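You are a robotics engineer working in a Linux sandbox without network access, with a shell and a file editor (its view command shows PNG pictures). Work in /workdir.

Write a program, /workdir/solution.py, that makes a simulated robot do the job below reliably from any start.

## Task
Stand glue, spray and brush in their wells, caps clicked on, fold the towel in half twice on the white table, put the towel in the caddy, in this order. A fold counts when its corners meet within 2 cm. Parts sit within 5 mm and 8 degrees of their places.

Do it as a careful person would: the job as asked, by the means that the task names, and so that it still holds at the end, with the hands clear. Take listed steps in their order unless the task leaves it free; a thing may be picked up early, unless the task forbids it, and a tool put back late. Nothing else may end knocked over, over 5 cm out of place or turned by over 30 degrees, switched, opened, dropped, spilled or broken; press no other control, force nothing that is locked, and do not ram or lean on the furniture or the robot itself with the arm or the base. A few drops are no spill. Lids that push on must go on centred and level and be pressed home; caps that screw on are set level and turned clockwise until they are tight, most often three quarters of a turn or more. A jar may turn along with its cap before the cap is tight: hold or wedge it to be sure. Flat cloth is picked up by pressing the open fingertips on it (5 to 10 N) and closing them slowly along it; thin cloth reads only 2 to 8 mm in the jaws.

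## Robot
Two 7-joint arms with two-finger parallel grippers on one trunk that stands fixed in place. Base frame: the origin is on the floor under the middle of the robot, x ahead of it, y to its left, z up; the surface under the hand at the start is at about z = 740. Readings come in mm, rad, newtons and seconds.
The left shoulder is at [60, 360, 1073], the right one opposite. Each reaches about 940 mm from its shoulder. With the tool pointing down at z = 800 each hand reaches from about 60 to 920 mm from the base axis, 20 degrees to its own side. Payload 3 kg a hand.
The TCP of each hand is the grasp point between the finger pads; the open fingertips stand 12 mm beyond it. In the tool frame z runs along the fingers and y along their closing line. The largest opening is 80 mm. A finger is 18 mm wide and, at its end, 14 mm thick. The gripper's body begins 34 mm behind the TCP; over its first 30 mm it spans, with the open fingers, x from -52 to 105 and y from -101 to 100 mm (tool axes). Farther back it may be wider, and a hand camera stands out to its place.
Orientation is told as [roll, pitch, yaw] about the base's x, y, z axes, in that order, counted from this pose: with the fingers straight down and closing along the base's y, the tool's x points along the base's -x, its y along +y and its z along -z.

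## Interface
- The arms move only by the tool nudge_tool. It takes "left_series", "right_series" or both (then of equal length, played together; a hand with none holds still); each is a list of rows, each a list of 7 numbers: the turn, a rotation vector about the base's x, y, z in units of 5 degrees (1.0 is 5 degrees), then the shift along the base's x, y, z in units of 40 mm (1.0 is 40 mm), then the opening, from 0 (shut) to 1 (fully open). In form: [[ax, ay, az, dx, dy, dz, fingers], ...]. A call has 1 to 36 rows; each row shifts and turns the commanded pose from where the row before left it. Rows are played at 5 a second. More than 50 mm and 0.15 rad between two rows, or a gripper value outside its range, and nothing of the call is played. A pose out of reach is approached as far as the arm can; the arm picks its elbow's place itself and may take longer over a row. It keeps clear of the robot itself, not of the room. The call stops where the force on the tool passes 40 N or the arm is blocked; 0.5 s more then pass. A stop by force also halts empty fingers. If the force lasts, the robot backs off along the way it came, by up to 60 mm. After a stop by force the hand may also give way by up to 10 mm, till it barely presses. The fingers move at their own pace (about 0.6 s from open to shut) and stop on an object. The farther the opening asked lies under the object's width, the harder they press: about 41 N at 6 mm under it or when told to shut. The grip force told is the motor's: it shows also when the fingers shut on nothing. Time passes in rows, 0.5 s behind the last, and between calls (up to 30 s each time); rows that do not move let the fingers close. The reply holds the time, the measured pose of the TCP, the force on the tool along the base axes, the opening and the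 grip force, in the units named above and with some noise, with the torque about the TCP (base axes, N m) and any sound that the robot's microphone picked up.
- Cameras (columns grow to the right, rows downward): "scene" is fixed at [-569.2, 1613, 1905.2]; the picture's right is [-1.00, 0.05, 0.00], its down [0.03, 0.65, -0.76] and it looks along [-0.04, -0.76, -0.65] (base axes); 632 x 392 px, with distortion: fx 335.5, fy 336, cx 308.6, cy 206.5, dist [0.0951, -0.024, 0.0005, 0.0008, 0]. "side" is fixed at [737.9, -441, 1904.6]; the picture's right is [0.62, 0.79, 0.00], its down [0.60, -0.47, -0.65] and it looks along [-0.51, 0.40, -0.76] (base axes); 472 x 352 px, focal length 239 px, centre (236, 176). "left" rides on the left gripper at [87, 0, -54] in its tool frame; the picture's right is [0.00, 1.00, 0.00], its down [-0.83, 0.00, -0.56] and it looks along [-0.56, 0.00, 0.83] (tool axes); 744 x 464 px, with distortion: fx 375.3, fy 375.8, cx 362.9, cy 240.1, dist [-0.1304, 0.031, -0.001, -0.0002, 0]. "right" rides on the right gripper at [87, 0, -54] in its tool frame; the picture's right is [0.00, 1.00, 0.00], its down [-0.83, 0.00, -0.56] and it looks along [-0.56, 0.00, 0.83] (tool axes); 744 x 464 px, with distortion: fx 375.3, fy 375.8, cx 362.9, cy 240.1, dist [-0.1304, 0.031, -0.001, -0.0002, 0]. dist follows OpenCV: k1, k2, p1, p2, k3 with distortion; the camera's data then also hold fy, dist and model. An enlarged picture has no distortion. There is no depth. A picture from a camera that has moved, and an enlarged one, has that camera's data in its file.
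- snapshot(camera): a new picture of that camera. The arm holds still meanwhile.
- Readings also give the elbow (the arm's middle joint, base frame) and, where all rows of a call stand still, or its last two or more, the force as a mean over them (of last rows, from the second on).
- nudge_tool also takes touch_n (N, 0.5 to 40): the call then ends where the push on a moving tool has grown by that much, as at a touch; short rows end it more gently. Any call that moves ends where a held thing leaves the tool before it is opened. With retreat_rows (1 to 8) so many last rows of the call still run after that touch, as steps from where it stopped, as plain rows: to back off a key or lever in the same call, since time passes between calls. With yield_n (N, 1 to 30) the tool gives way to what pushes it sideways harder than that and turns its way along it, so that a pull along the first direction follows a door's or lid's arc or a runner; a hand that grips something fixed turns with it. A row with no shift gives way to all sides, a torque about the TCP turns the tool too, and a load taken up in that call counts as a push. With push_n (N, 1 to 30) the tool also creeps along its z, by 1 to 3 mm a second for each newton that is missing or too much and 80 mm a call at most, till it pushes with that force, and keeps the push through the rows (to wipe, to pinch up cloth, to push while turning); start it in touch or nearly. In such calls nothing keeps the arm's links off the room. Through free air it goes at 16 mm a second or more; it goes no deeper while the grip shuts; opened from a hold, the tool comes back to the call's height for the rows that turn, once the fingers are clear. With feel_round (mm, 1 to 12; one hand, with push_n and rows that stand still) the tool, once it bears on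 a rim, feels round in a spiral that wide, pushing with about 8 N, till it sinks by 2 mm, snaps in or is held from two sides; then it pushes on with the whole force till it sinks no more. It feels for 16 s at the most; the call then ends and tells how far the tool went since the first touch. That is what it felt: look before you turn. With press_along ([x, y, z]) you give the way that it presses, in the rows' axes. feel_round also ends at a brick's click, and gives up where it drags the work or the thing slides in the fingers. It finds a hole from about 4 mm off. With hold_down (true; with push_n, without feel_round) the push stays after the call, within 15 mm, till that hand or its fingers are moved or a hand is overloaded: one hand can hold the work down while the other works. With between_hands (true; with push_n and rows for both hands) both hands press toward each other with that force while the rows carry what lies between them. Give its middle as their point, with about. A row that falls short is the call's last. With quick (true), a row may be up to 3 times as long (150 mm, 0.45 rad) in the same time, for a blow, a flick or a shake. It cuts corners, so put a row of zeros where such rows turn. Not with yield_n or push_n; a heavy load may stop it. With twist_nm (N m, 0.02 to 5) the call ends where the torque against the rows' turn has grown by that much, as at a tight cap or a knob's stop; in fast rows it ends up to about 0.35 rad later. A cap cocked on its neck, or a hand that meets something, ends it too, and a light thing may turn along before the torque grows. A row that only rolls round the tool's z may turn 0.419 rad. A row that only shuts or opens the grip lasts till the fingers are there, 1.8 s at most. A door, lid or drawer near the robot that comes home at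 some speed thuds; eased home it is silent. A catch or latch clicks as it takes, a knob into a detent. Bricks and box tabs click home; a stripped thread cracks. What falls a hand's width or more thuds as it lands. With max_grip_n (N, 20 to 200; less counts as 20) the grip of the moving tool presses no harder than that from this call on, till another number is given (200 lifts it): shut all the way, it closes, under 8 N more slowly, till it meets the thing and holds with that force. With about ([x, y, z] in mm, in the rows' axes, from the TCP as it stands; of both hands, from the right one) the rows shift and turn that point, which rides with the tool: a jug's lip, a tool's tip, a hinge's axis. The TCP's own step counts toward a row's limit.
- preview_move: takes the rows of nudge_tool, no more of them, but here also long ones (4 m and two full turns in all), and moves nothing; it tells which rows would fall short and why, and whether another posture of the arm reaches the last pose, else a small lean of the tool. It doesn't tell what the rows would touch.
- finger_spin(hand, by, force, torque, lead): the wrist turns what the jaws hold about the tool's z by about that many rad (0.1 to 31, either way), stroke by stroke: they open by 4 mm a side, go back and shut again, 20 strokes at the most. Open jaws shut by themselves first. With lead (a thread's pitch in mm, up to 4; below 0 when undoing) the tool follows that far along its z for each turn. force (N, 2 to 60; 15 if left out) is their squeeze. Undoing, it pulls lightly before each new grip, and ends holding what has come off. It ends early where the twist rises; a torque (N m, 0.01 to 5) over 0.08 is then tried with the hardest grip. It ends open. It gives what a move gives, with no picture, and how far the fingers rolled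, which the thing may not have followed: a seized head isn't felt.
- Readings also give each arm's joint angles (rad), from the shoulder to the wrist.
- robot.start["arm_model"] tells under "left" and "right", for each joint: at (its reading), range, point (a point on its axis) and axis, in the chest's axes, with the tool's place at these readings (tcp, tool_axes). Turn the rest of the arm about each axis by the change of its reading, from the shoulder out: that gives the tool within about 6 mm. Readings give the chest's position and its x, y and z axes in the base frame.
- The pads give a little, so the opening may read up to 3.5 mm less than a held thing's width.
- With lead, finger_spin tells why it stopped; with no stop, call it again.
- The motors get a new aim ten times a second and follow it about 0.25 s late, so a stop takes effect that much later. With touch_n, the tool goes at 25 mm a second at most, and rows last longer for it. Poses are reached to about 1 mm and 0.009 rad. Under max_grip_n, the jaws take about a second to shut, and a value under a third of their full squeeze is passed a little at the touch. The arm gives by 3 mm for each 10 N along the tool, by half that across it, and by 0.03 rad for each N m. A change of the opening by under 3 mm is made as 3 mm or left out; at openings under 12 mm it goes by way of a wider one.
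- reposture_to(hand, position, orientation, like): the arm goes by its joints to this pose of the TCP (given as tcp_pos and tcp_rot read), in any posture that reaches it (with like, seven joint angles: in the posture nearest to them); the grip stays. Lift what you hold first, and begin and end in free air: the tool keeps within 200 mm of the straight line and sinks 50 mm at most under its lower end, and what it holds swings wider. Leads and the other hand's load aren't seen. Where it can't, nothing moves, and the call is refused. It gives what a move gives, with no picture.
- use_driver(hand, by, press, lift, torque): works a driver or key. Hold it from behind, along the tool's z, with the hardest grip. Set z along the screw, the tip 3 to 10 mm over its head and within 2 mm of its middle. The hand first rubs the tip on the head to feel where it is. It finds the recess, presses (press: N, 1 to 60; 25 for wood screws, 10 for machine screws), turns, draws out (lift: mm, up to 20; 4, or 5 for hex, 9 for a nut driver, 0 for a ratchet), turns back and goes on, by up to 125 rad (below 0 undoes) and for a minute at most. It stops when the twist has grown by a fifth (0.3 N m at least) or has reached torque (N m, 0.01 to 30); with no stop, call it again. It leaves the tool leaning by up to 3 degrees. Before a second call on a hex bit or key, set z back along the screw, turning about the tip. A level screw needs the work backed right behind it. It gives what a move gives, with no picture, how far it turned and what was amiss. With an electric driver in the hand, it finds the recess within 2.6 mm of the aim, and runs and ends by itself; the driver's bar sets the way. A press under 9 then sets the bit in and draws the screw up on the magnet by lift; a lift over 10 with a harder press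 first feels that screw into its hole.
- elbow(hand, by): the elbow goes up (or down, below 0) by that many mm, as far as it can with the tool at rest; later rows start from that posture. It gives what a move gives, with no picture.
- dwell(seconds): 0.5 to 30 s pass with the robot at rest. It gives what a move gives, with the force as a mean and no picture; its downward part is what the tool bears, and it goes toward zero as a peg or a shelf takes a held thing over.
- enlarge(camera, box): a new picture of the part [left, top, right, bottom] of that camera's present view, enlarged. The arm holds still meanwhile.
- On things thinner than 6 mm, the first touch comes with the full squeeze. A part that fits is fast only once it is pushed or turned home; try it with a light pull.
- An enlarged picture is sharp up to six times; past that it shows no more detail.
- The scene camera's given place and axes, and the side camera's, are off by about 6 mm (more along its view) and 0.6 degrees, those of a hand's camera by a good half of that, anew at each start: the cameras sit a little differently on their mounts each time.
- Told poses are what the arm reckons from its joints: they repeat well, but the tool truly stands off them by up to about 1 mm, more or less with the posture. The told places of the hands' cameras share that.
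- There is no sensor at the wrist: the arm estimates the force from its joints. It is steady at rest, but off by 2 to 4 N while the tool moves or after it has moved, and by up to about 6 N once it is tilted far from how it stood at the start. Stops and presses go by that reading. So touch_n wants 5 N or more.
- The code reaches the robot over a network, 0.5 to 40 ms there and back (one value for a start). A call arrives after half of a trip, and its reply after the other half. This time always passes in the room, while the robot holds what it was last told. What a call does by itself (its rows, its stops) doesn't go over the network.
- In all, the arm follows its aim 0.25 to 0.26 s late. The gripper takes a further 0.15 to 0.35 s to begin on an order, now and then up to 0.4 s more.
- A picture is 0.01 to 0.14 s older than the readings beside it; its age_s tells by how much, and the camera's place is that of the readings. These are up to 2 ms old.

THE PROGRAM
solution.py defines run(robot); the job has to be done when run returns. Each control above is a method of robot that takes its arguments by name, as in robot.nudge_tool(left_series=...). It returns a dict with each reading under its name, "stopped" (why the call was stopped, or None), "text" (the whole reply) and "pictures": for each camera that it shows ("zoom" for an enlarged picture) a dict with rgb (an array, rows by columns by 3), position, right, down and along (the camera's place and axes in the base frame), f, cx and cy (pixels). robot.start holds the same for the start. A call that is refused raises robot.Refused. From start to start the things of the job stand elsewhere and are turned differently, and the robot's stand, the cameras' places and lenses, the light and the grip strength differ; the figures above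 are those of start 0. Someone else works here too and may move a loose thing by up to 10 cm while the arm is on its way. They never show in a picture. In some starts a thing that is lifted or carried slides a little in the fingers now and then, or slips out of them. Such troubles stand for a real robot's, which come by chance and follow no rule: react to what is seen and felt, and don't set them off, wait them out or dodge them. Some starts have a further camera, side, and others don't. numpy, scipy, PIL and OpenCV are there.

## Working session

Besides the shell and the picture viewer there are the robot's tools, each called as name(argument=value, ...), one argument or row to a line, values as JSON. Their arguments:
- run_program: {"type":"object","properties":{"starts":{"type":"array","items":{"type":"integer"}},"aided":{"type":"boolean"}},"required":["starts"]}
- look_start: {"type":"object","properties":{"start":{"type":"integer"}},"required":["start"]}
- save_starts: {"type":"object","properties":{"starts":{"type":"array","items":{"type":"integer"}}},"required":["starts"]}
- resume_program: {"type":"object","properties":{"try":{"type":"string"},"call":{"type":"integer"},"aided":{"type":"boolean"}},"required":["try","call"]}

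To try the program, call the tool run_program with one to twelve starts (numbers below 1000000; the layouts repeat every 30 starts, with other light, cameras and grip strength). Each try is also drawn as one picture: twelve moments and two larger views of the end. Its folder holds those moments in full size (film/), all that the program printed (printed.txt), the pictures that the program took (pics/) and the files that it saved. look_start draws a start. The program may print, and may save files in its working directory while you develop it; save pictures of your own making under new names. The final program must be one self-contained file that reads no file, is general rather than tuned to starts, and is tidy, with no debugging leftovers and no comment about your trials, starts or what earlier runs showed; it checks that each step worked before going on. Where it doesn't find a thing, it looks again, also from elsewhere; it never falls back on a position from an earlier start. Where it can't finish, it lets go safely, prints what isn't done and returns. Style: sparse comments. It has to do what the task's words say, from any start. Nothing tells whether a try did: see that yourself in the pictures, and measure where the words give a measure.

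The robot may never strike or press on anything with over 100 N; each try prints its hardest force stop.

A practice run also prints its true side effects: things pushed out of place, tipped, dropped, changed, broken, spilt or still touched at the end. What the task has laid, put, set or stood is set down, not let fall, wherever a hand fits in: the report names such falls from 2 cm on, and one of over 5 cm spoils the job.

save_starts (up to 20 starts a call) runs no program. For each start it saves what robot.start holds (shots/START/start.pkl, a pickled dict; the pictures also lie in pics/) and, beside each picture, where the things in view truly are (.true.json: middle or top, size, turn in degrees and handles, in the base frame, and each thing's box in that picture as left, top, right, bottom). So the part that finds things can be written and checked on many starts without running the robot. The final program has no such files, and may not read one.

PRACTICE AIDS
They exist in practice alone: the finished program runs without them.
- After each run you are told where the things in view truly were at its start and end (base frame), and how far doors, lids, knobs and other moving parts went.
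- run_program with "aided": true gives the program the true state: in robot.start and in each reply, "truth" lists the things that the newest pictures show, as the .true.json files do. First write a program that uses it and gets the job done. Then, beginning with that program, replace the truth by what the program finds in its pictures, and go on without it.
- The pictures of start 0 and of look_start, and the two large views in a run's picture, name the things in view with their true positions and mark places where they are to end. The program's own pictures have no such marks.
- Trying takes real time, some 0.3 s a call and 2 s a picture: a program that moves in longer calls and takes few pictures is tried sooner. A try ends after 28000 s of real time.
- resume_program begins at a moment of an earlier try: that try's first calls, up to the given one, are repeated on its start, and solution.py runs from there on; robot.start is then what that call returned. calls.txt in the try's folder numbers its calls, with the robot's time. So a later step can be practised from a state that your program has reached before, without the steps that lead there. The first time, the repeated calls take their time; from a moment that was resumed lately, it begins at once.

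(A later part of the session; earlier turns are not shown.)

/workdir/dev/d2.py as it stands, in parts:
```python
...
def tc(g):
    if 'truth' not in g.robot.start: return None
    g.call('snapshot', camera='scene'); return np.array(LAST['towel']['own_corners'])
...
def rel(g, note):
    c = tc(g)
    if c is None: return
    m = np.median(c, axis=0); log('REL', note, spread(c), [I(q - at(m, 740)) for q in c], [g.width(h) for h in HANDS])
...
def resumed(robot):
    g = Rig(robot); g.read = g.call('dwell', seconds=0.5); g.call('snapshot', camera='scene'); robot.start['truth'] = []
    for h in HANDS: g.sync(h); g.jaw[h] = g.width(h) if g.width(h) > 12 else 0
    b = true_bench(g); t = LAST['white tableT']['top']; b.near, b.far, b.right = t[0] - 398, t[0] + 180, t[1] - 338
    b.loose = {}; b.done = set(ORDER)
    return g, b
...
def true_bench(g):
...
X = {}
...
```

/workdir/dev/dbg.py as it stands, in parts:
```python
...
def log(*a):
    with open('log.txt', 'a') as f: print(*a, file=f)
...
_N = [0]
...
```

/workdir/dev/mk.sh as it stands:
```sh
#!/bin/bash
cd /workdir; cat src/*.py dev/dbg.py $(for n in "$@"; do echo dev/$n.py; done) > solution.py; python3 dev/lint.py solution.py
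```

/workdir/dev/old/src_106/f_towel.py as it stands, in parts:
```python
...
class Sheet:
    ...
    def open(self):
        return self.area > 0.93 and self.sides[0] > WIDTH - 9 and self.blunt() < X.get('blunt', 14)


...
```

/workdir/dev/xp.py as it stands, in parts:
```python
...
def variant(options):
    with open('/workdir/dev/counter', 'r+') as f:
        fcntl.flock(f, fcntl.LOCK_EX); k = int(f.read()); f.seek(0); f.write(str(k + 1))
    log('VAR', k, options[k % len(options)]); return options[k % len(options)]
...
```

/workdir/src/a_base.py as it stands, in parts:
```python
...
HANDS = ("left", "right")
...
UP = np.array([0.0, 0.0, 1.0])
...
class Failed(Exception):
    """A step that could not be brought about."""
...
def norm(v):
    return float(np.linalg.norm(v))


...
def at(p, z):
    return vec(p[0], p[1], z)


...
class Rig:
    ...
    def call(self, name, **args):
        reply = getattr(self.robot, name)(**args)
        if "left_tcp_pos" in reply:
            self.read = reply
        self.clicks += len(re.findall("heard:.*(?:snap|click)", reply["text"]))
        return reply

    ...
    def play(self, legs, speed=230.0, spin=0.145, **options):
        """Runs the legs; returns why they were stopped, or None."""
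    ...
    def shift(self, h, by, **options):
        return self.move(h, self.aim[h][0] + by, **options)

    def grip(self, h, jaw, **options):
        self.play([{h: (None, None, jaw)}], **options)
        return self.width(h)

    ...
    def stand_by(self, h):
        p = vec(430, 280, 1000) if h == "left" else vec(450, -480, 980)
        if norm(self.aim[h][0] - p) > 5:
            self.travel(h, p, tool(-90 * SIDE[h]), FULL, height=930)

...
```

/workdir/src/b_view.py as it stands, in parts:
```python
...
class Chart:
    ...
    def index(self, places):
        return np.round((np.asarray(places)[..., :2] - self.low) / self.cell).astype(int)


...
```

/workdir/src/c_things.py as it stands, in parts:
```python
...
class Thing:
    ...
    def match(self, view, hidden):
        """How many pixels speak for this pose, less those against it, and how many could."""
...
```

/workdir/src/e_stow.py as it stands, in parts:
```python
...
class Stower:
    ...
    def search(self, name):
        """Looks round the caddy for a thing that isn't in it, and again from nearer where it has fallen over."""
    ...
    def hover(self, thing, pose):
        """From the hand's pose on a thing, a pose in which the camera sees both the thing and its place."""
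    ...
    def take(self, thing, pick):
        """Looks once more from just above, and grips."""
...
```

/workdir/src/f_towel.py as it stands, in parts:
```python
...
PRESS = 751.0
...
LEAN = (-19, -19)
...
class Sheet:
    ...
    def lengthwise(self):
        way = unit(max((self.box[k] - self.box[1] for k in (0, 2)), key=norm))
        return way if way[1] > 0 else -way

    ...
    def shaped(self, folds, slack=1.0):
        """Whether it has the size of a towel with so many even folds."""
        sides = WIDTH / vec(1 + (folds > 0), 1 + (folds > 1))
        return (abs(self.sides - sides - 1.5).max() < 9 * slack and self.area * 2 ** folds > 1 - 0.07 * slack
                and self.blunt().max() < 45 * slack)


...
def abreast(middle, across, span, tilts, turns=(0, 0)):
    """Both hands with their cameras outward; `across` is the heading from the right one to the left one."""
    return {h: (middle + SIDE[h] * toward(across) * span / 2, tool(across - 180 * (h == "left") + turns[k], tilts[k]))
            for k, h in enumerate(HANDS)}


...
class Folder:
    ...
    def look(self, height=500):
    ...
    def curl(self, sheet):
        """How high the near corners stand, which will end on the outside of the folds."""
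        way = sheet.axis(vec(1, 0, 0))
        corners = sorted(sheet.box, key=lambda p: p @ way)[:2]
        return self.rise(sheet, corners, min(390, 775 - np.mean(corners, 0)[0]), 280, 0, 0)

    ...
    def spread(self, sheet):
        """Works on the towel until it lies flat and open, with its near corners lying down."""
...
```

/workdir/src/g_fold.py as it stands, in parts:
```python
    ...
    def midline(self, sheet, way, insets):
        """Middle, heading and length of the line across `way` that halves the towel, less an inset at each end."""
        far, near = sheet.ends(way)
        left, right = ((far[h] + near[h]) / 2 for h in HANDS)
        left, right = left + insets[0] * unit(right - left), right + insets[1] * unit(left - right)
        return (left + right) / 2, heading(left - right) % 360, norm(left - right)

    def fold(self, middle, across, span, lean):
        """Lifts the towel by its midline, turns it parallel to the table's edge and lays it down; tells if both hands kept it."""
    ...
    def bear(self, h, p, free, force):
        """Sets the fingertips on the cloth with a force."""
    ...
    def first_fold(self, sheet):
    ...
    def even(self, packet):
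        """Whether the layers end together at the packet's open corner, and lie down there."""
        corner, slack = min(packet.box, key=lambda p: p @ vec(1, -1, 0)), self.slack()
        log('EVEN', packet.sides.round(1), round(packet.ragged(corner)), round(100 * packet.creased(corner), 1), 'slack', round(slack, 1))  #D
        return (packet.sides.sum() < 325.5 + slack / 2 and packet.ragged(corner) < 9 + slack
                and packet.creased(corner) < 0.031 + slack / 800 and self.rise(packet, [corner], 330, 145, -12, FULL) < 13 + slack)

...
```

```bash
cd /workdir; cat > dev/t23.py <<'EOF'
import re,glob,sys,ast,numpy as np
for d in sorted(sum((glob.glob('runs/%s_*'%r) for r in sys.argv[1:]),[])):
    L=open(d+'/log.txt').read().split('\n'); first=False
    for i,l in enumerate(L):
        if l.startswith('STRIP top'): first=True
        if l.startswith('   own'): own=np.array(ast.literal_eval(l[7:l.index(']]')+2]),float)
        g=re.search(r'\| L (\[.*?\]) r(\[.*?\]) F(\[.*?\]) w([\d.]+) g(\d+)',l)
        if g and float(g[4])>30: lp=np.array(eval(g[1]))
        g=re.search(r'\| R (\[.*?\]) r(\[.*?\]) F(\[.*?\]) w([\d.]+) g(\d+)',l)
        if g and float(g[4])>30: rp=np.array(eval(g[1]))
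        if first and re.match('TAKE (left|shut)',l): tk=np.array(ast.literal_eval(l[10:l.index(']]')+2]))
        if first and l.startswith('TAKE up'):
            first=False; m=own[:,1].mean(); o=sorted(range(4),key=lambda k:(own[k,1]>m,-own[k,2])); c=own[o]
            u=c[2:].mean(0)-c[:2].mean(0); u[2]=0; u/=np.linalg.norm(u); n=np.array([u[1],-u[0],0])
            top,bot=(c[0]+c[2])/2,(c[1]+c[3])/2
            print(d[5:].replace('_start',':'),'w',re.findall(r'\]\] \[([\d.]+),',l)[0],'L off top %.1f bot %.1f'%((lp-top)@u,(lp-bot)@u),'R off %.1f'%((rp-(top+bot)/2)@u),'inset top %.0f bot %.0f'%((lp-top)@n,(lp-bot)@n),'len %.0f %.0f'%((c[2]-c[0])@u,(c[3]-c[1])@u),'asym',(tk[2:,1]-tk[:2,1])/2)
EOF
python3 dev/t23.py 116 117 118 120
```

```text
116:51 w 2.5 L off top -3.2 bot -0.7 R off 3.0 inset top 19 bot 37 len 304 316 asym [1.5 1. ]
116:52 w 3.1 L off top 3.5 bot -1.5 R off 2.3 inset top 39 bot 40 len 311 315 asym [4. 4.]
117:49 w 3.5 L off top 1.6 bot 0.1 R off 1.4 inset top 37 bot 38 len 314 317 asym [1.5 1.5]
117:54 w 6.8 L off top -1.4 bot 1.6 R off -1.2 inset top 40 bot 40 len 313 315 asym [1.  1.5]
117:56 w 4.4 L off top -6.2 bot -3.7 R off -2.8 inset top 36 bot 37 len 308 315 asym [5.5 5.5]
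117:62 w 4.4 L off top -2.9 bot -2.9 R off -1.6 inset top 38 bot 40 len 315 317 asym [4.  4.5]
117:64 w 4.0 L off top -2.6 bot -2.1 R off -1.5 inset top 39 bot 40 len 313 316 asym [5. 5.]
118:66 w 2.2 L off top -3.1 bot -0.1 R off -2.2 inset top 36 bot 38 len 314 318 asym [4.5 4. ]
118:66 w 4.0 L off top -4.5 bot -0.5 R off -0.3 inset top 36 bot 39 len 313 315 asym [5.5 5.5]
118:67 w 4.3 L off top -0.0 bot -3.5 R off -1.1 inset top 40 bot 41 len 317 316 asym [5.5 6. ]
118:68 w 2.2 L off top -1.6 bot 1.4 R off 1.4 inset top 37 bot 38 len 313 317 asym [2.5 3. ]
118:68 w 4.4 L off top -11.0 bot -3.2 R off -7.2 inset top 28 bot 37 len 301 317 asym [6.  6.5]
118:69 w 2.9 L off top 1.2 bot -1.8 R off 0.5 inset top 40 bot 40 len 318 318 asym [3. 3.]
118:69 w 2.9 L off top 1.1 bot -1.9 R off 0.8 inset top 40 bot 42 len 317 317 asym [3.  3.5]
118:69 w 2.9 L off top 0.7 bot 2.2 R off 3.2 inset top 38 bot 39 len 318 309 asym [3.5 3.5]
118:70 w 2.2 L off top -1.4 bot -7.4 R off -3.7 inset top 39 bot 41 len 310 312 asym [0. 4.]
118:70 w 4.1 L off top -7.0 bot -2.0 R off -4.0 inset top 39 bot 38 len 315 317 asym [5.5 5.5]
118:71 w 3.5 L off top -1.8 bot 2.2 R off 2.0 inset top 36 bot 37 len 314 316 asym [ 0.  -0.5]
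118:72 w 4.2 L off top -3.1 bot -1.6 R off -1.1 inset top 38 bot 39 len 316 315 asym [5.5 5.5]
118:74 w 4.3 L off top -0.3 bot -3.8 R off 2.0 inset top 39 bot 39 len 310 313 asym [3.  4.5]
118:75 w 2.9 L off top -2.4 bot -2.9 R off -2.3 inset top 38 bot 40 len 316 319 asym [4.5 6. ]
118:75 w 2.9 L off top -5.1 bot -4.2 R off -6.2 inset top 36 bot 39 len 307 307 asym [4.5 4.5]
118:75 w 2.9 L off top 0.1 bot -3.9 R off -0.3 inset top 39 bot 40 len 309 315 asym [7. 7.]
118:77 w 3.0 L off top -1.6 bot -5.1 R off -1.8 inset top 38 bot 37 len 316 315 asym [4.5 4. ]
118:77 w 2.7 L off top -3.5 bot 5.9 R off 3.5 inset top 36 bot 31 len 311 300 asym [-4.   0.5]
120:40 w 3.8 L off top 2.6 bot 0.1 R off 1.0 inset top 38 bot 39 len 311 318 asym [2.5 0. ]
120:49 w 3.8 L off top 4.7 bot -0.3 R off 5.5 inset top 33 bot 39 len 302 316 asym [2.5 8. ]
120:52 w 4.2 L off top -1.0 bot 2.5 R off 0.4 inset top 35 bot 37 len 308 317 asym [1.  4.5]
120:57 w 3.7 L off top -3.4 bot -3.9 R off -2.6 inset top 35 bot 37 len 312 317 asym [5.5 8.5]
120:59 w 5.0 L off top -0.6 bot -3.7 R off -3.0 inset top 34 bot 38 len 316 318 asym [6.5 7. ]
120:60 w 5.2 L off top -0.7 bot -4.2 R off -1.9 inset top 38 bot 38 len 310 317 asym [6.5 3. ]
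120:61 w 5.6 L off top -5.0 bot -4.9 R off -4.3 inset top 37 bot 34 len 299 329 asym [ 0.  -0.5]
120:64 w 5.2 L off top -3.8 bot 0.1 R off -1.4 inset top 37 bot 41 len 306 318 asym [5.5 5.5]
120:67 w 3.5 L off top -2.3 bot 0.2 R off -1.5 inset top 38 bot 38 len 315 316 asym [3.5 6. ]
120:72 w 4.8 L off top -3.9 bot 0.1 R off -0.4 inset top 39 bot 39 len 312 310 asym [2.  2.5]
120:74 w 5.2 L off top -0.8 bot -3.8 R off -2.1 inset top 39 bot 40 len 317 317 asym [0.5 0.5]
```

```bash
cd /workdir; cat > dev/e63.py <<'EOF'
def zj(g, note, h='left'):
    z = g.call('enlarge', camera=h, box=[233, 170, 493, 462])['pictures']['zoom']['rgb']; cv2.imwrite('pic_%03d_%s.jpg' % (_N[0], note), np.clip(255 * (z[..., ::-1] / 200.) ** 0.6, 0, 255).astype(np.uint8))
V = dict(a=dict(up=782, down=762, jaw=34), b=dict(up=796, down=774, jaw=28), c=dict(up=775, down=761, jaw=44))
def trial(f, s, name):
    g = f.rig; v = V[name]
    middle, across, span = f.midline(s, s.lengthwise(), (38, 12))
    P = lambda z: abreast(at(middle, z), across, span, LEAN); c = tc(g)
    marks = f.hover(P(PRESS + 3), 41)
    f.bear('right', *marks['right'], 11)
    g.grip('right', 0, max_grip_n=20); g.shift('right', 18 * UP, speed=40)
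    f.bear('left', *marks['left'], 12)
    g.grip('left', 0, max_grip_n=20); take(g, c, 'shut')
    g.play([P(v['up'])], speed=60); take(g, c, 'up'); zj(g, name + '1')
    g.grip('left', v['jaw'])
    g.play([{'left': P(v['down'])['left']}], speed=60); take(g, c, 'open'); zj(g, name + '2')
    g.grip('left', 0, max_grip_n=20); take(g, c, 'again')
    g.play([P(v['up'] + 5)], speed=60); take(g, c, 'up2'); zj(g, name + '3')
    def let_go(hands, jaw, away):
        g.play([{h: (None, None, 30) for h in HANDS}])
        g.play([{h: (g.aim[h][0] + d,) for h in HANDS} for d in ((10, 0, 0), (20, 0, 12), (45, 0, 35))], speed=100)
    f.let_go = let_go
    f.fold(middle, across, span, LEAN); rel(g, 'PACKET')
    s = f.look(420); log('FOLDED 2', s.shaped(2), f.even(s))
def main(robot):
    g, b = resumed(robot); f = Folder(b)
    b.loose = true_bench(g).loose; b.done = set(); name = variant(list(V))
    g.stand_by("left"); look = f.look
    def limited(*a):
        if g.read['time'] > 280 and not X.get('strip'): raise Failed('late')
        return look(*a)
    f.look = limited; curl = f.curl
    f.curl = lambda s: curl(s) if g.read['time'] < 200 else 0
    s = f.spread(f.look()); X['strip'] = 1; f.first_fold(s)
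    trial(f, f.look(420), name)
EOF
echo 0 > dev/counter; bash dev/mk.sh d2 xp e63
```

```text
NO ATTR held setter 1018
NO ATTR f seek 2324
```

run_program(
  starts=[49,57,40,52,59,60,61,69,64,67,72,74],
  aided=true,
)

```text
start 49: the program ran to its end; ended at 214 s after 125 calls; force stops 0; side effects: none; picture: runs/121_start49/film.png
truly, at the start (base frame, mm): glue stick middle [444.0, 283.0, 786.0], turned 163.0 degrees; bed spray middle [561.0, 248.0, 792.0], turned 163.0 degrees; nozzle brush middle [538.0, 378.0, 752.0], turned -107.0 degrees; glue cap middle [578.0, 305.0, 757.0], turned 163.0 degrees; spray cap middle [462.0, 340.0, 760.0], turned 163.0 degrees; towel middle [439.0, -152.0, 771.0], its own corners [[402.0, -170.0, 741.0], [477.0, -245.0, 746.0], [393.0, -159.0, 780.0], [476.0, -50.0, 741.0]], 18% lying open; white table top [646.0, -233.0, 740.0], turned -90.0 degrees; caddy top [520.0, 318.0, 744.0], turned 163.0 degrees; caddy middle [511.0, 289.0, 756.0], turned 163.0 degrees; box leaflet middle [935.0, 107.0, 873.0], turned -90.0 degrees; fan carrier middle [636.0, 589.0, 764.0], turned 0.0 degrees
truly, at the end (base frame, mm): glue stick middle [444.0, 283.0, 786.0], turned 163.0 degrees; bed spray middle [561.0, 248.0, 792.0], turned 163.0 degrees; nozzle brush middle [538.0, 378.0, 752.0], turned -107.0 degrees; glue cap middle [578.0, 305.0, 757.0], turned 163.0 degrees; spray cap middle [462.0, 340.0, 760.0], turned 163.0 degrees; towel middle [500.0, -42.0, 744.0], its own corners [[433.0, 40.0, 742.0], [431.0, 41.0, 743.0], [441.0, 46.0, 742.0], [444.0, 33.0, 741.0]], 26% lying open; white table top [646.0, -233.0, 740.0], turned -90.0 degrees; caddy top [520.0, 318.0, 744.0], turned 163.0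 degrees; caddy middle [511.0, 289.0, 756.0], turned 163.0 degrees; fan carrier middle [636.0, 589.0, 764.0], turned 0.0 degrees

start 57: the program ran to its end; ended at 319 s after 174 calls; force stops 0; side effects: none; picture: runs/121_start57/film.png
truly, at the start (base frame, mm): glue stick middle [562.0, 199.0, 786.0], turned 104.0 degrees; bed spray middle [591.0, 81.0, 792.0], turned 104.0 degrees; nozzle brush middle [691.0, 167.0, 752.0], turned -166.0 degrees; glue cap middle [649.0, 95.0, 757.0], turned 104.0 degrees; spray cap middle [620.0, 214.0, 760.0], turned 104.0 degrees; towel middle [445.0, -292.0, 770.0], its own corners [[398.0, -308.0, 746.0], [449.0, -404.0, 741.0], [388.0, -350.0, 753.0], [472.0, -174.0, 741.0]], 18% lying open; white table top [646.0, -333.0, 740.0], turned -90.0 degrees; caddy top [630.0, 152.0, 744.0], turned 104.0 degrees; caddy middle [601.0, 145.0, 756.0], turned 104.0 degrees; fan carrier middle [636.0, 489.0, 764.0], turned 0.0 degrees
truly, at the end (base frame, mm): glue stick middle [562.0, 199.0, 786.0], turned 104.0 degrees; bed spray middle [591.0, 81.0, 792.0], turned 104.0 degrees; nozzle brush middle [691.0, 167.0, 752.0], turned -166.0 degrees; glue cap middle [649.0, 95.0, 757.0], turned 104.0 degrees; spray cap middle [620.0, 214.0, 760.0], turned 104.0 degrees; towel middle [500.0, -149.0, 744.0], its own corners [[443.0, -62.0, 741.0], [434.0, -67.0, 741.0], [432.0, -66.0, 742.0], [440.0, -70.0, 759.0]], 26% lying open; white table top [646.0, -333.0, 740.0], turned -90.0 degrees; caddy top [630.0, 152.0, 744.0], turned 104.0 degrees; caddy middle [601.0, 145.0, 756.0], turned 104.0 degrees; fan carrier middle [636.0, 489.0, 764.0], turned 0.0 degrees; winder leaflet middle [935.0,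 -443.0, 873.0], turned -90.0 degrees; box leaflet middle [935.0, 7.0, 873.0], turned -90.0 degrees

start 40: the program ran to its end; ended at 172 s after 110 calls; force stops 0; side effects: none; picture: runs/121_start40/film.png
truly, at the start (base frame, mm): glue stick middle [442.0, 255.0, 786.0], turned 174.0 degrees; bed spray middle [563.0, 241.0, 792.0], turned 174.0 degrees; nozzle brush middle [517.0, 365.0, 752.0], turned -96.0 degrees; glue cap middle [570.0, 301.0, 757.0], turned 174.0 degrees; spray cap middle [448.0, 315.0, 760.0], turned 174.0 degrees; towel middle [415.0, -184.0, 766.0], its own corners [[367.0, -192.0, 743.0], [421.0, -284.0, 741.0], [340.0, -222.0, 761.0], [466.0, -83.0, 741.0]], 18% lying open; white table top [646.0, -183.0, 740.0], turned -90.0 degrees; caddy top [509.0, 303.0, 744.0], turned 174.0 degrees; caddy middle [506.0, 273.0, 756.0], turned 174.0 degrees; fan carrier middle [636.0, 639.0, 764.0], turned 0.0 degrees
truly, at the end (base frame, mm): glue stick middle [442.0, 255.0, 786.0], turned 174.0 degrees; bed spray middle [563.0, 241.0, 792.0], turned 174.0 degrees; nozzle brush middle [517.0, 365.0, 752.0], turned -96.0 degrees; glue cap middle [570.0, 301.0, 757.0], turned 174.0 degrees; spray cap middle [448.0, 315.0, 760.0], turned 174.0 degrees; towel middle [499.0, -33.0, 743.0], its own corners [[426.0, 45.0, 742.0], [432.0, 47.0, 746.0], [438.0, 50.0, 741.0], [432.0, 48.0, 741.0]], 26% lying open; white table top [646.0, -183.0, 740.0], turned -90.0 degrees; caddy top [509.0, 303.0, 744.0], turned 174.0 degrees; caddy middle [506.0, 273.0, 756.0], turned 174.0 degrees; winder leaflet middle [935.0, -293.0, 873.0], turned -90.0 degrees; box leaflet middle [935.0, 157.0, 873.0], turned -90.0 degrees

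start 52: the program ran to its end; ended at 181 s after 108 calls; force stops 0; side effects: none; picture: runs/121_start52/film.png
truly, at the start (base frame, mm): glue stick middle [558.0, 316.0, 786.0], turned 84.0 degrees; bed spray middle [546.0, 195.0, 792.0], turned 84.0 degrees; nozzle brush middle [669.0, 242.0, 752.0], turned 174.0 degrees; glue cap middle [605.0, 189.0, 757.0], turned 84.0 degrees; spray cap middle [618.0, 310.0, 760.0], turned 84.0 degrees; towel middle [452.0, -137.0, 764.0], its own corners [[407.0, -148.0, 746.0], [473.0, -218.0, 754.0], [385.0, -176.0, 741.0], [451.0, -22.0, 741.0]], 18% lying open; white table top [646.0, -183.0, 740.0], turned -90.0 degrees; caddy top [607.0, 249.0, 744.0], turned 84.0 degrees; caddy middle [577.0, 252.0, 756.0], turned 84.0 degrees; fan carrier middle [636.0, 639.0, 764.0], turned 0.0 degrees; box leaflet middle [935.0, 157.0, 873.0], turned -90.0 degrees
truly, at the end (base frame, mm): glue stick middle [558.0, 316.0, 786.0], turned 84.0 degrees; bed spray middle [546.0, 195.0, 792.0], turned 84.0 degrees; nozzle brush middle [669.0, 242.0, 752.0], turned 174.0 degrees; glue cap middle [605.0, 189.0, 757.0], turned 84.0 degrees; spray cap middle [618.0, 310.0, 760.0], turned 84.0 degrees; towel middle [500.0, -20.0, 744.0], its own corners [[432.0, 65.0, 744.0], [433.0, 58.0, 744.0], [437.0, 65.0, 756.0], [448.0, 60.0, 741.0]], 26% lying open; white table top [646.0, -183.0, 740.0], turned -90.0 degrees; caddy top [607.0, 249.0, 744.0], turned 84.0 degrees; caddy middle [577.0, 252.0, 756.0], turned 84.0 degrees; winder leaflet middle [935.0, -293.0, 873.0], turned -90.0 degrees; box leaflet middle [935.0, 157.0, 873.0], turned -90.0 degrees

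start 59: the program ran to its end; ended at 230 s after 132 calls; force stops 0; side effects: none; picture: runs/121_start59/film.png
truly, at the start (base frame, mm): glue stick middle [438.0, 171.0, 786.0], turned 155.0 degrees; bed spray middle [549.0, 120.0, 792.0], turned 155.0 degrees; nozzle brush middle [544.0, 252.0, 752.0], turned -115.0 degrees; glue cap middle [574.0, 175.0, 757.0], turned 155.0 degrees; spray cap middle [463.0, 226.0, 760.0], turned 155.0 degrees; towel middle [450.0, -352.0, 766.0], its own corners [[404.0, -378.0, 741.0], [497.0, -454.0, 752.0], [414.0, -400.0, 792.0], [424.0, -220.0, 741.0]], 23% lying open; white table top [646.0, -333.0, 740.0], turned -90.0 degrees; caddy top [517.0, 195.0, 744.0], turned 155.0 degrees; fan carrier middle [636.0, 489.0, 764.0], turned 0.0 degrees; caddy middle [505.0, 168.0, 756.0], turned 155.0 degrees
truly, at the end (base frame, mm): glue stick middle [438.0, 171.0, 786.0], turned 155.0 degrees; bed spray middle [549.0, 120.0, 792.0], turned 155.0 degrees; nozzle brush middle [544.0, 252.0, 752.0], turned -115.0 degrees; glue cap middle [574.0, 175.0, 757.0], turned 155.0 degrees; spray cap middle [463.0, 226.0, 760.0], turned 155.0 degrees; towel middle [499.0, -167.0, 744.0], its own corners [[431.0, -83.0, 747.0], [431.0, -85.0, 746.0], [431.0, -84.0, 741.0], [440.0, -90.0, 741.0]], 26% lying open; white table top [646.0, -333.0, 740.0], turned -90.0 degrees; caddy top [517.0, 195.0, 744.0], turned 155.0 degrees; caddy middle [505.0, 168.0, 756.0], turned 155.0 degrees; fan carrier middle [636.0, 489.0, 764.0], turned 0.0 degrees; winder leaflet middle [935.0, -443.0, 873.0], turned -90.0 degrees; box leaflet middle [935.0, 7.0, 873.0], turned -90.0 degrees

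start 60: the program ran to its end; ended at 235 s after 141 calls; force stops 0; side effects: none; picture: runs/121_start60/film.png
truly, at the start (base frame, mm): glue stick middle [535.0, 191.0, 786.0], turned 7.0 degrees; bed spray middle [413.0, 177.0, 792.0], turned 7.0 degrees; nozzle brush middle [487.0, 67.0, 752.0], turned 97.0 degrees; glue cap middle [421.0, 117.0, 757.0], turned 7.0 degrees; spray cap middle [542.0, 132.0, 760.0], turned 7.0 degrees; towel middle [480.0, -156.0, 765.0], its own corners [[434.0, -187.0, 760.0], [498.0, -250.0, 758.0], [407.0, -207.0, 741.0], [508.0, -67.0, 741.0]], 18% lying open; white table top [646.0, -183.0, 740.0], turned -90.0 degrees; caddy top [480.0, 129.0, 744.0], turned 7.0 degrees; caddy middle [476.0, 159.0, 756.0], turned 7.0 degrees; winder leaflet middle [935.0, -293.0, 873.0], turned -90.0 degrees
truly, at the end (base frame, mm): glue stick middle [535.0, 191.0, 786.0], turned 7.0 degrees; bed spray middle [413.0, 177.0, 792.0], turned 7.0 degrees; nozzle brush middle [487.0, 67.0, 752.0], turned 97.0 degrees; glue cap middle [421.0, 117.0, 757.0], turned 7.0 degrees; spray cap middle [542.0, 132.0, 760.0], turned 7.0 degrees; towel middle [498.0, -62.0, 744.0], its own corners [[432.0, 15.0, 765.0], [447.0, 14.0, 752.0], [430.0, 12.0, 757.0], [425.0, 11.0, 756.0]], 26% lying open; white table top [646.0, -183.0, 740.0], turned -90.0 degrees; caddy top [480.0, 129.0, 744.0], turned 7.0 degrees; caddy middle [476.0, 159.0, 756.0], turned 7.0 degrees

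start 61: the program ran to its end; ended at 176 s after 104 calls; force stops 0; side effects: none; picture: runs/121_start61/film.png
truly, at the start (base frame, mm): glue stick middle [380.0, 237.0, 786.0], turned 127.0 degrees; bed spray middle [453.0, 139.0, 792.0], turned 127.0 degrees; nozzle brush middle [512.0, 257.0, 752.0], turned -143.0 degrees; glue cap middle [501.0, 175.0, 757.0], turned 127.0 degrees; spray cap middle [428.0, 273.0, 760.0], turned 127.0 degrees; towel middle [453.0, -236.0, 766.0], its own corners [[401.0, -241.0, 749.0], [463.0, -329.0, 748.0], [393.0, -293.0, 767.0], [478.0, -121.0, 741.0]], 20% lying open; white table top [646.0, -233.0, 740.0], turned -90.0 degrees; caddy top [461.0, 220.0, 744.0], turned 127.0 degrees; caddy middle [437.0, 202.0, 756.0], turned 127.0 degrees; fan carrier middle [636.0, 589.0, 764.0], turned 0.0 degrees
truly, at the end (base frame, mm): glue stick middle [380.0, 237.0, 786.0], turned 127.0 degrees; bed spray middle [453.0, 139.0, 792.0], turned 127.0 degrees; nozzle brush middle [512.0, 257.0, 752.0], turned -143.0 degrees; glue cap middle [501.0, 175.0, 757.0], turned 127.0 degrees; spray cap middle [428.0, 273.0, 760.0], turned 127.0 degrees; towel middle [506.0, -48.0, 745.0], its own corners [[449.0, 41.0, 741.0], [457.0, 36.0, 747.0], [457.0, 48.0, 746.0], [466.0, 41.0, 741.0]], 26% lying open; white table top [646.0, -233.0, 740.0], turned -90.0 degrees; caddy top [461.0, 220.0, 744.0], turned 127.0 degrees; caddy middle [437.0, 202.0, 756.0], turned 127.0 degrees; fan carrier middle [636.0, 589.0, 764.0], turned 0.0 degrees

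start 69: the program ran to its end; ended at 226 s after 135 calls; force stops 1, the hardest at 40 N; side effects: none; picture: runs/121_start69/film.png
truly, at the start (base frame, mm): glue stick middle [428.0, 334.0, 786.0], turned 85.0 degrees; bed spray middle [416.0, 213.0, 792.0], turned 85.0 degrees; nozzle brush middle [540.0, 261.0, 752.0], turned 175.0 degrees; glue cap middle [476.0, 207.0, 757.0], turned 85.0 degrees; spray cap middle [488.0, 328.0, 760.0], turned 85.0 degrees; towel middle [431.0, -160.0, 764.0], its own corners [[383.0, -165.0, 742.0], [428.0, -270.0, 750.0], [426.0, -155.0, 794.0], [471.0, -30.0, 741.0]], 25% lying open; white table top [646.0, -183.0, 740.0], turned -90.0 degrees; caddy top [477.0, 267.0, 744.0], turned 85.0 degrees; fan carrier middle [636.0, 639.0, 764.0], turned 0.0 degrees; caddy middle [447.0, 270.0, 756.0], turned 85.0 degrees; box leaflet middle [935.0, 157.0, 873.0], turned -90.0 degrees; winder leaflet middle [935.0, -293.0, 873.0], turned -90.0 degrees
truly, at the end (base frame, mm): glue stick middle [428.0, 334.0, 786.0], turned 85.0 degrees; bed spray middle [416.0, 213.0, 792.0], turned 85.0 degrees; nozzle brush middle [540.0, 261.0, 752.0], turned 175.0 degrees; glue cap middle [476.0, 207.0, 757.0], turned 85.0 degrees; spray cap middle [488.0, 328.0, 760.0], turned 85.0 degrees; towel middle [495.0, -9.0, 743.0], its own corners [[432.0, 72.0, 741.0], [428.0, 71.0, 746.0], [423.0, 69.0, 745.0], [429.0, 73.0, 742.0]], 26% lying open; white table top [646.0, -183.0, 740.0], turned -90.0 degrees; caddy top [477.0, 267.0, 744.0], turned 85.0 degrees; caddy middle [447.0, 270.0, 756.0], turned 85.0 degrees; winder leaflet middle [935.0, -293.0, 873.0], turned -90.0 degrees; box leaflet middle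 [935.0, 157.0, 873.0], turned -90.0 degrees

start 64: the program ran to its end; ended at 300 s after 142 calls; force stops 0; side effects: none; picture: runs/121_start64/film.png
truly, at the start (base frame, mm): glue stick middle [444.0, 26.0, 786.0], turned -97.0 degrees; bed spray middle [459.0, 147.0, 792.0], turned -97.0 degrees; nozzle brush middle [335.0, 102.0, 752.0], turned -7.0 degrees; glue cap middle [400.0, 154.0, 757.0], turned -97.0 degrees; spray cap middle [384.0, 33.0, 760.0], turned -97.0 degrees; towel middle [459.0, -289.0, 765.0], its own corners [[409.0, -304.0, 744.0], [484.0, -377.0, 757.0], [405.0, -321.0, 810.0], [448.0, -155.0, 741.0]], 23% lying open; white table top [646.0, -333.0, 740.0], turned -90.0 degrees; caddy top [397.0, 94.0, 744.0], turned -97.0 degrees; caddy middle [427.0, 90.0, 756.0], turned -97.0 degrees; fan carrier middle [636.0, 489.0, 764.0], turned 0.0 degrees
truly, at the end (base frame, mm): glue stick middle [444.0, 26.0, 786.0], turned -97.0 degrees; bed spray middle [459.0, 147.0, 792.0], turned -97.0 degrees; nozzle brush middle [335.0, 102.0, 752.0], turned -7.0 degrees; glue cap middle [400.0, 154.0, 757.0], turned -97.0 degrees; spray cap middle [384.0, 33.0, 760.0], turned -97.0 degrees; towel middle [593.0, -329.0, 749.0], its own corners [[432.0, -241.0, 755.0], [513.0, -388.0, 764.0], [793.0, -320.0, 743.0], [505.0, -282.0, 755.0]], 38% lying open; white table top [646.0, -333.0, 740.0], turned -90.0 degrees; caddy top [397.0, 94.0, 744.0], turned -97.0 degrees; winder leaflet middle [935.0, -443.0, 873.0], turned -90.0 degrees; caddy middle [427.0, 90.0, 756.0], turned -97.0 degrees; box leaflet middle [935.0, 7.0, 873.0], turned -90.0 degrees; fan carrier middle [636.0, 489.0, 764.0], turned 0.0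 degrees

start 67: the program ran to its end; ended at 228 s after 133 calls; force stops 0; side effects: none; picture: runs/121_start67/film.png
truly, at the start (base frame, mm): glue stick middle [396.0, 247.0, 786.0], turned 165.0 degrees; bed spray middle [513.0, 215.0, 792.0], turned 165.0 degrees; nozzle brush middle [487.0, 345.0, 752.0], turned -105.0 degrees; glue cap middle [529.0, 273.0, 757.0], turned 165.0 degrees; spray cap middle [411.0, 305.0, 760.0], turned 165.0 degrees; towel middle [466.0, -181.0, 764.0], its own corners [[390.0, -194.0, 743.0], [476.0, -263.0, 741.0], [424.0, -212.0, 795.0], [479.0, -82.0, 741.0]], 23% lying open; white table top [646.0, -183.0, 740.0], turned -90.0 degrees; caddy top [470.0, 284.0, 744.0], turned 165.0 degrees; caddy middle [462.0, 255.0, 756.0], turned 165.0 degrees; fan carrier middle [636.0, 639.0, 764.0], turned 0.0 degrees
truly, at the end (base frame, mm): glue stick middle [396.0, 247.0, 786.0], turned 165.0 degrees; bed spray middle [513.0, 215.0, 792.0], turned 165.0 degrees; nozzle brush middle [487.0, 345.0, 752.0], turned -105.0 degrees; glue cap middle [529.0, 273.0, 757.0], turned 165.0 degrees; spray cap middle [411.0, 305.0, 760.0], turned 165.0 degrees; towel middle [500.0, -65.0, 744.0], its own corners [[443.0, 23.0, 741.0], [434.0, 18.0, 741.0], [435.0, 16.0, 743.0], [437.0, 18.0, 746.0]], 26% lying open; white table top [646.0, -183.0, 740.0], turned -90.0 degrees; caddy top [470.0, 284.0, 744.0], turned 165.0 degrees; caddy middle [462.0, 255.0, 756.0], turned 165.0 degrees; winder leaflet middle [935.0, -293.0, 873.0], turned -90.0 degrees

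start 72: the program ran to its end; ended at 212 s after 124 calls; force stops 0; side effects: none; picture: runs/121_start72/film.png
truly, at the start (base frame, mm): glue stick middle [477.0, 154.0, 786.0], turned -128.0 degrees; bed spray middle [551.0, 250.0, 792.0], turned -128.0 degrees; nozzle brush middle [422.0, 275.0, 752.0], turned -38.0 degrees; glue cap middle [504.0, 287.0, 757.0], turned -128.0 degrees; spray cap middle [429.0, 190.0, 760.0], turned -128.0 degrees; towel middle [514.0, -253.0, 767.0], its own corners [[471.0, -273.0, 744.0], [550.0, -341.0, 757.0], [459.0, -308.0, 757.0], [521.0, -135.0, 741.0]], 19% lying open; white table top [696.0, -283.0, 740.0], turned -90.0 degrees; caddy top [471.0, 236.0, 744.0], turned -128.0 degrees; caddy middle [495.0, 218.0, 756.0], turned -128.0 degrees; fan carrier middle [686.0, 539.0, 764.0], turned 0.0 degrees
truly, at the end (base frame, mm): glue stick middle [477.0, 154.0, 786.0], turned -128.0 degrees; bed spray middle [551.0, 250.0, 792.0], turned -128.0 degrees; nozzle brush middle [422.0, 275.0, 752.0], turned -38.0 degrees; glue cap middle [504.0, 287.0, 757.0], turned -128.0 degrees; spray cap middle [429.0, 190.0, 760.0], turned -128.0 degrees; towel middle [500.0, -119.0, 744.0], its own corners [[436.0, -38.0, 746.0], [436.0, -37.0, 743.0], [446.0, -32.0, 742.0], [435.0, -42.0, 747.0]], 26% lying open; white table top [696.0, -283.0, 740.0], turned -90.0 degrees; caddy top [471.0, 236.0, 744.0], turned -128.0 degrees; caddy middle [495.0, 218.0, 756.0], turned -128.0 degrees; fan carrier middle [686.0, 539.0, 764.0], turned 0.0 degrees

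start 74: the program ran to its end; ended at 188 s after 111 calls; force stops 0; side effects: none; picture: runs/121_start74/film.png
truly, at the start (base frame, mm): glue stick middle [600.0, 228.0, 786.0], turned 69.0 degrees; bed spray middle [556.0, 114.0, 792.0], turned 69.0 degrees; nozzle brush middle [688.0, 127.0, 752.0], turned 159.0 degrees; glue cap middle [612.0, 92.0, 757.0], turned 69.0 degrees; spray cap middle [656.0, 206.0, 760.0], turned 69.0 degrees; towel middle [466.0, -280.0, 767.0], its own corners [[411.0, -286.0, 742.0], [460.0, -381.0, 743.0], [428.0, -291.0, 805.0], [494.0, -153.0, 741.0]], 22% lying open; white table top [646.0, -233.0, 740.0], turned -90.0 degrees; caddy top [629.0, 150.0, 744.0], turned 69.0 degrees; caddy middle [601.0, 161.0, 756.0], turned 69.0 degrees; fan carrier middle [636.0, 589.0, 764.0], turned 0.0 degrees
truly, at the end (base frame, mm): glue stick middle [600.0, 228.0, 786.0], turned 69.0 degrees; bed spray middle [556.0, 114.0, 792.0], turned 69.0 degrees; nozzle brush middle [688.0, 127.0, 752.0], turned 159.0 degrees; glue cap middle [612.0, 92.0, 757.0], turned 69.0 degrees; spray cap middle [656.0, 206.0, 760.0], turned 69.0 degrees; towel middle [495.0, -112.0, 744.0], its own corners [[426.0, -34.0, 744.0], [428.0, -38.0, 747.0], [433.0, -29.0, 741.0], [428.0, -31.0, 742.0]], 26% lying open; white table top [646.0, -233.0, 740.0], turned -90.0 degrees; caddy top [629.0, 150.0, 744.0], turned 69.0 degrees; caddy middle [601.0, 161.0, 756.0], turned 69.0 degrees; winder leaflet middle [935.0, -343.0, 873.0], turned -90.0 degrees; fan carrier middle [636.0, 589.0, 764.0], turned 0.0 degrees
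```

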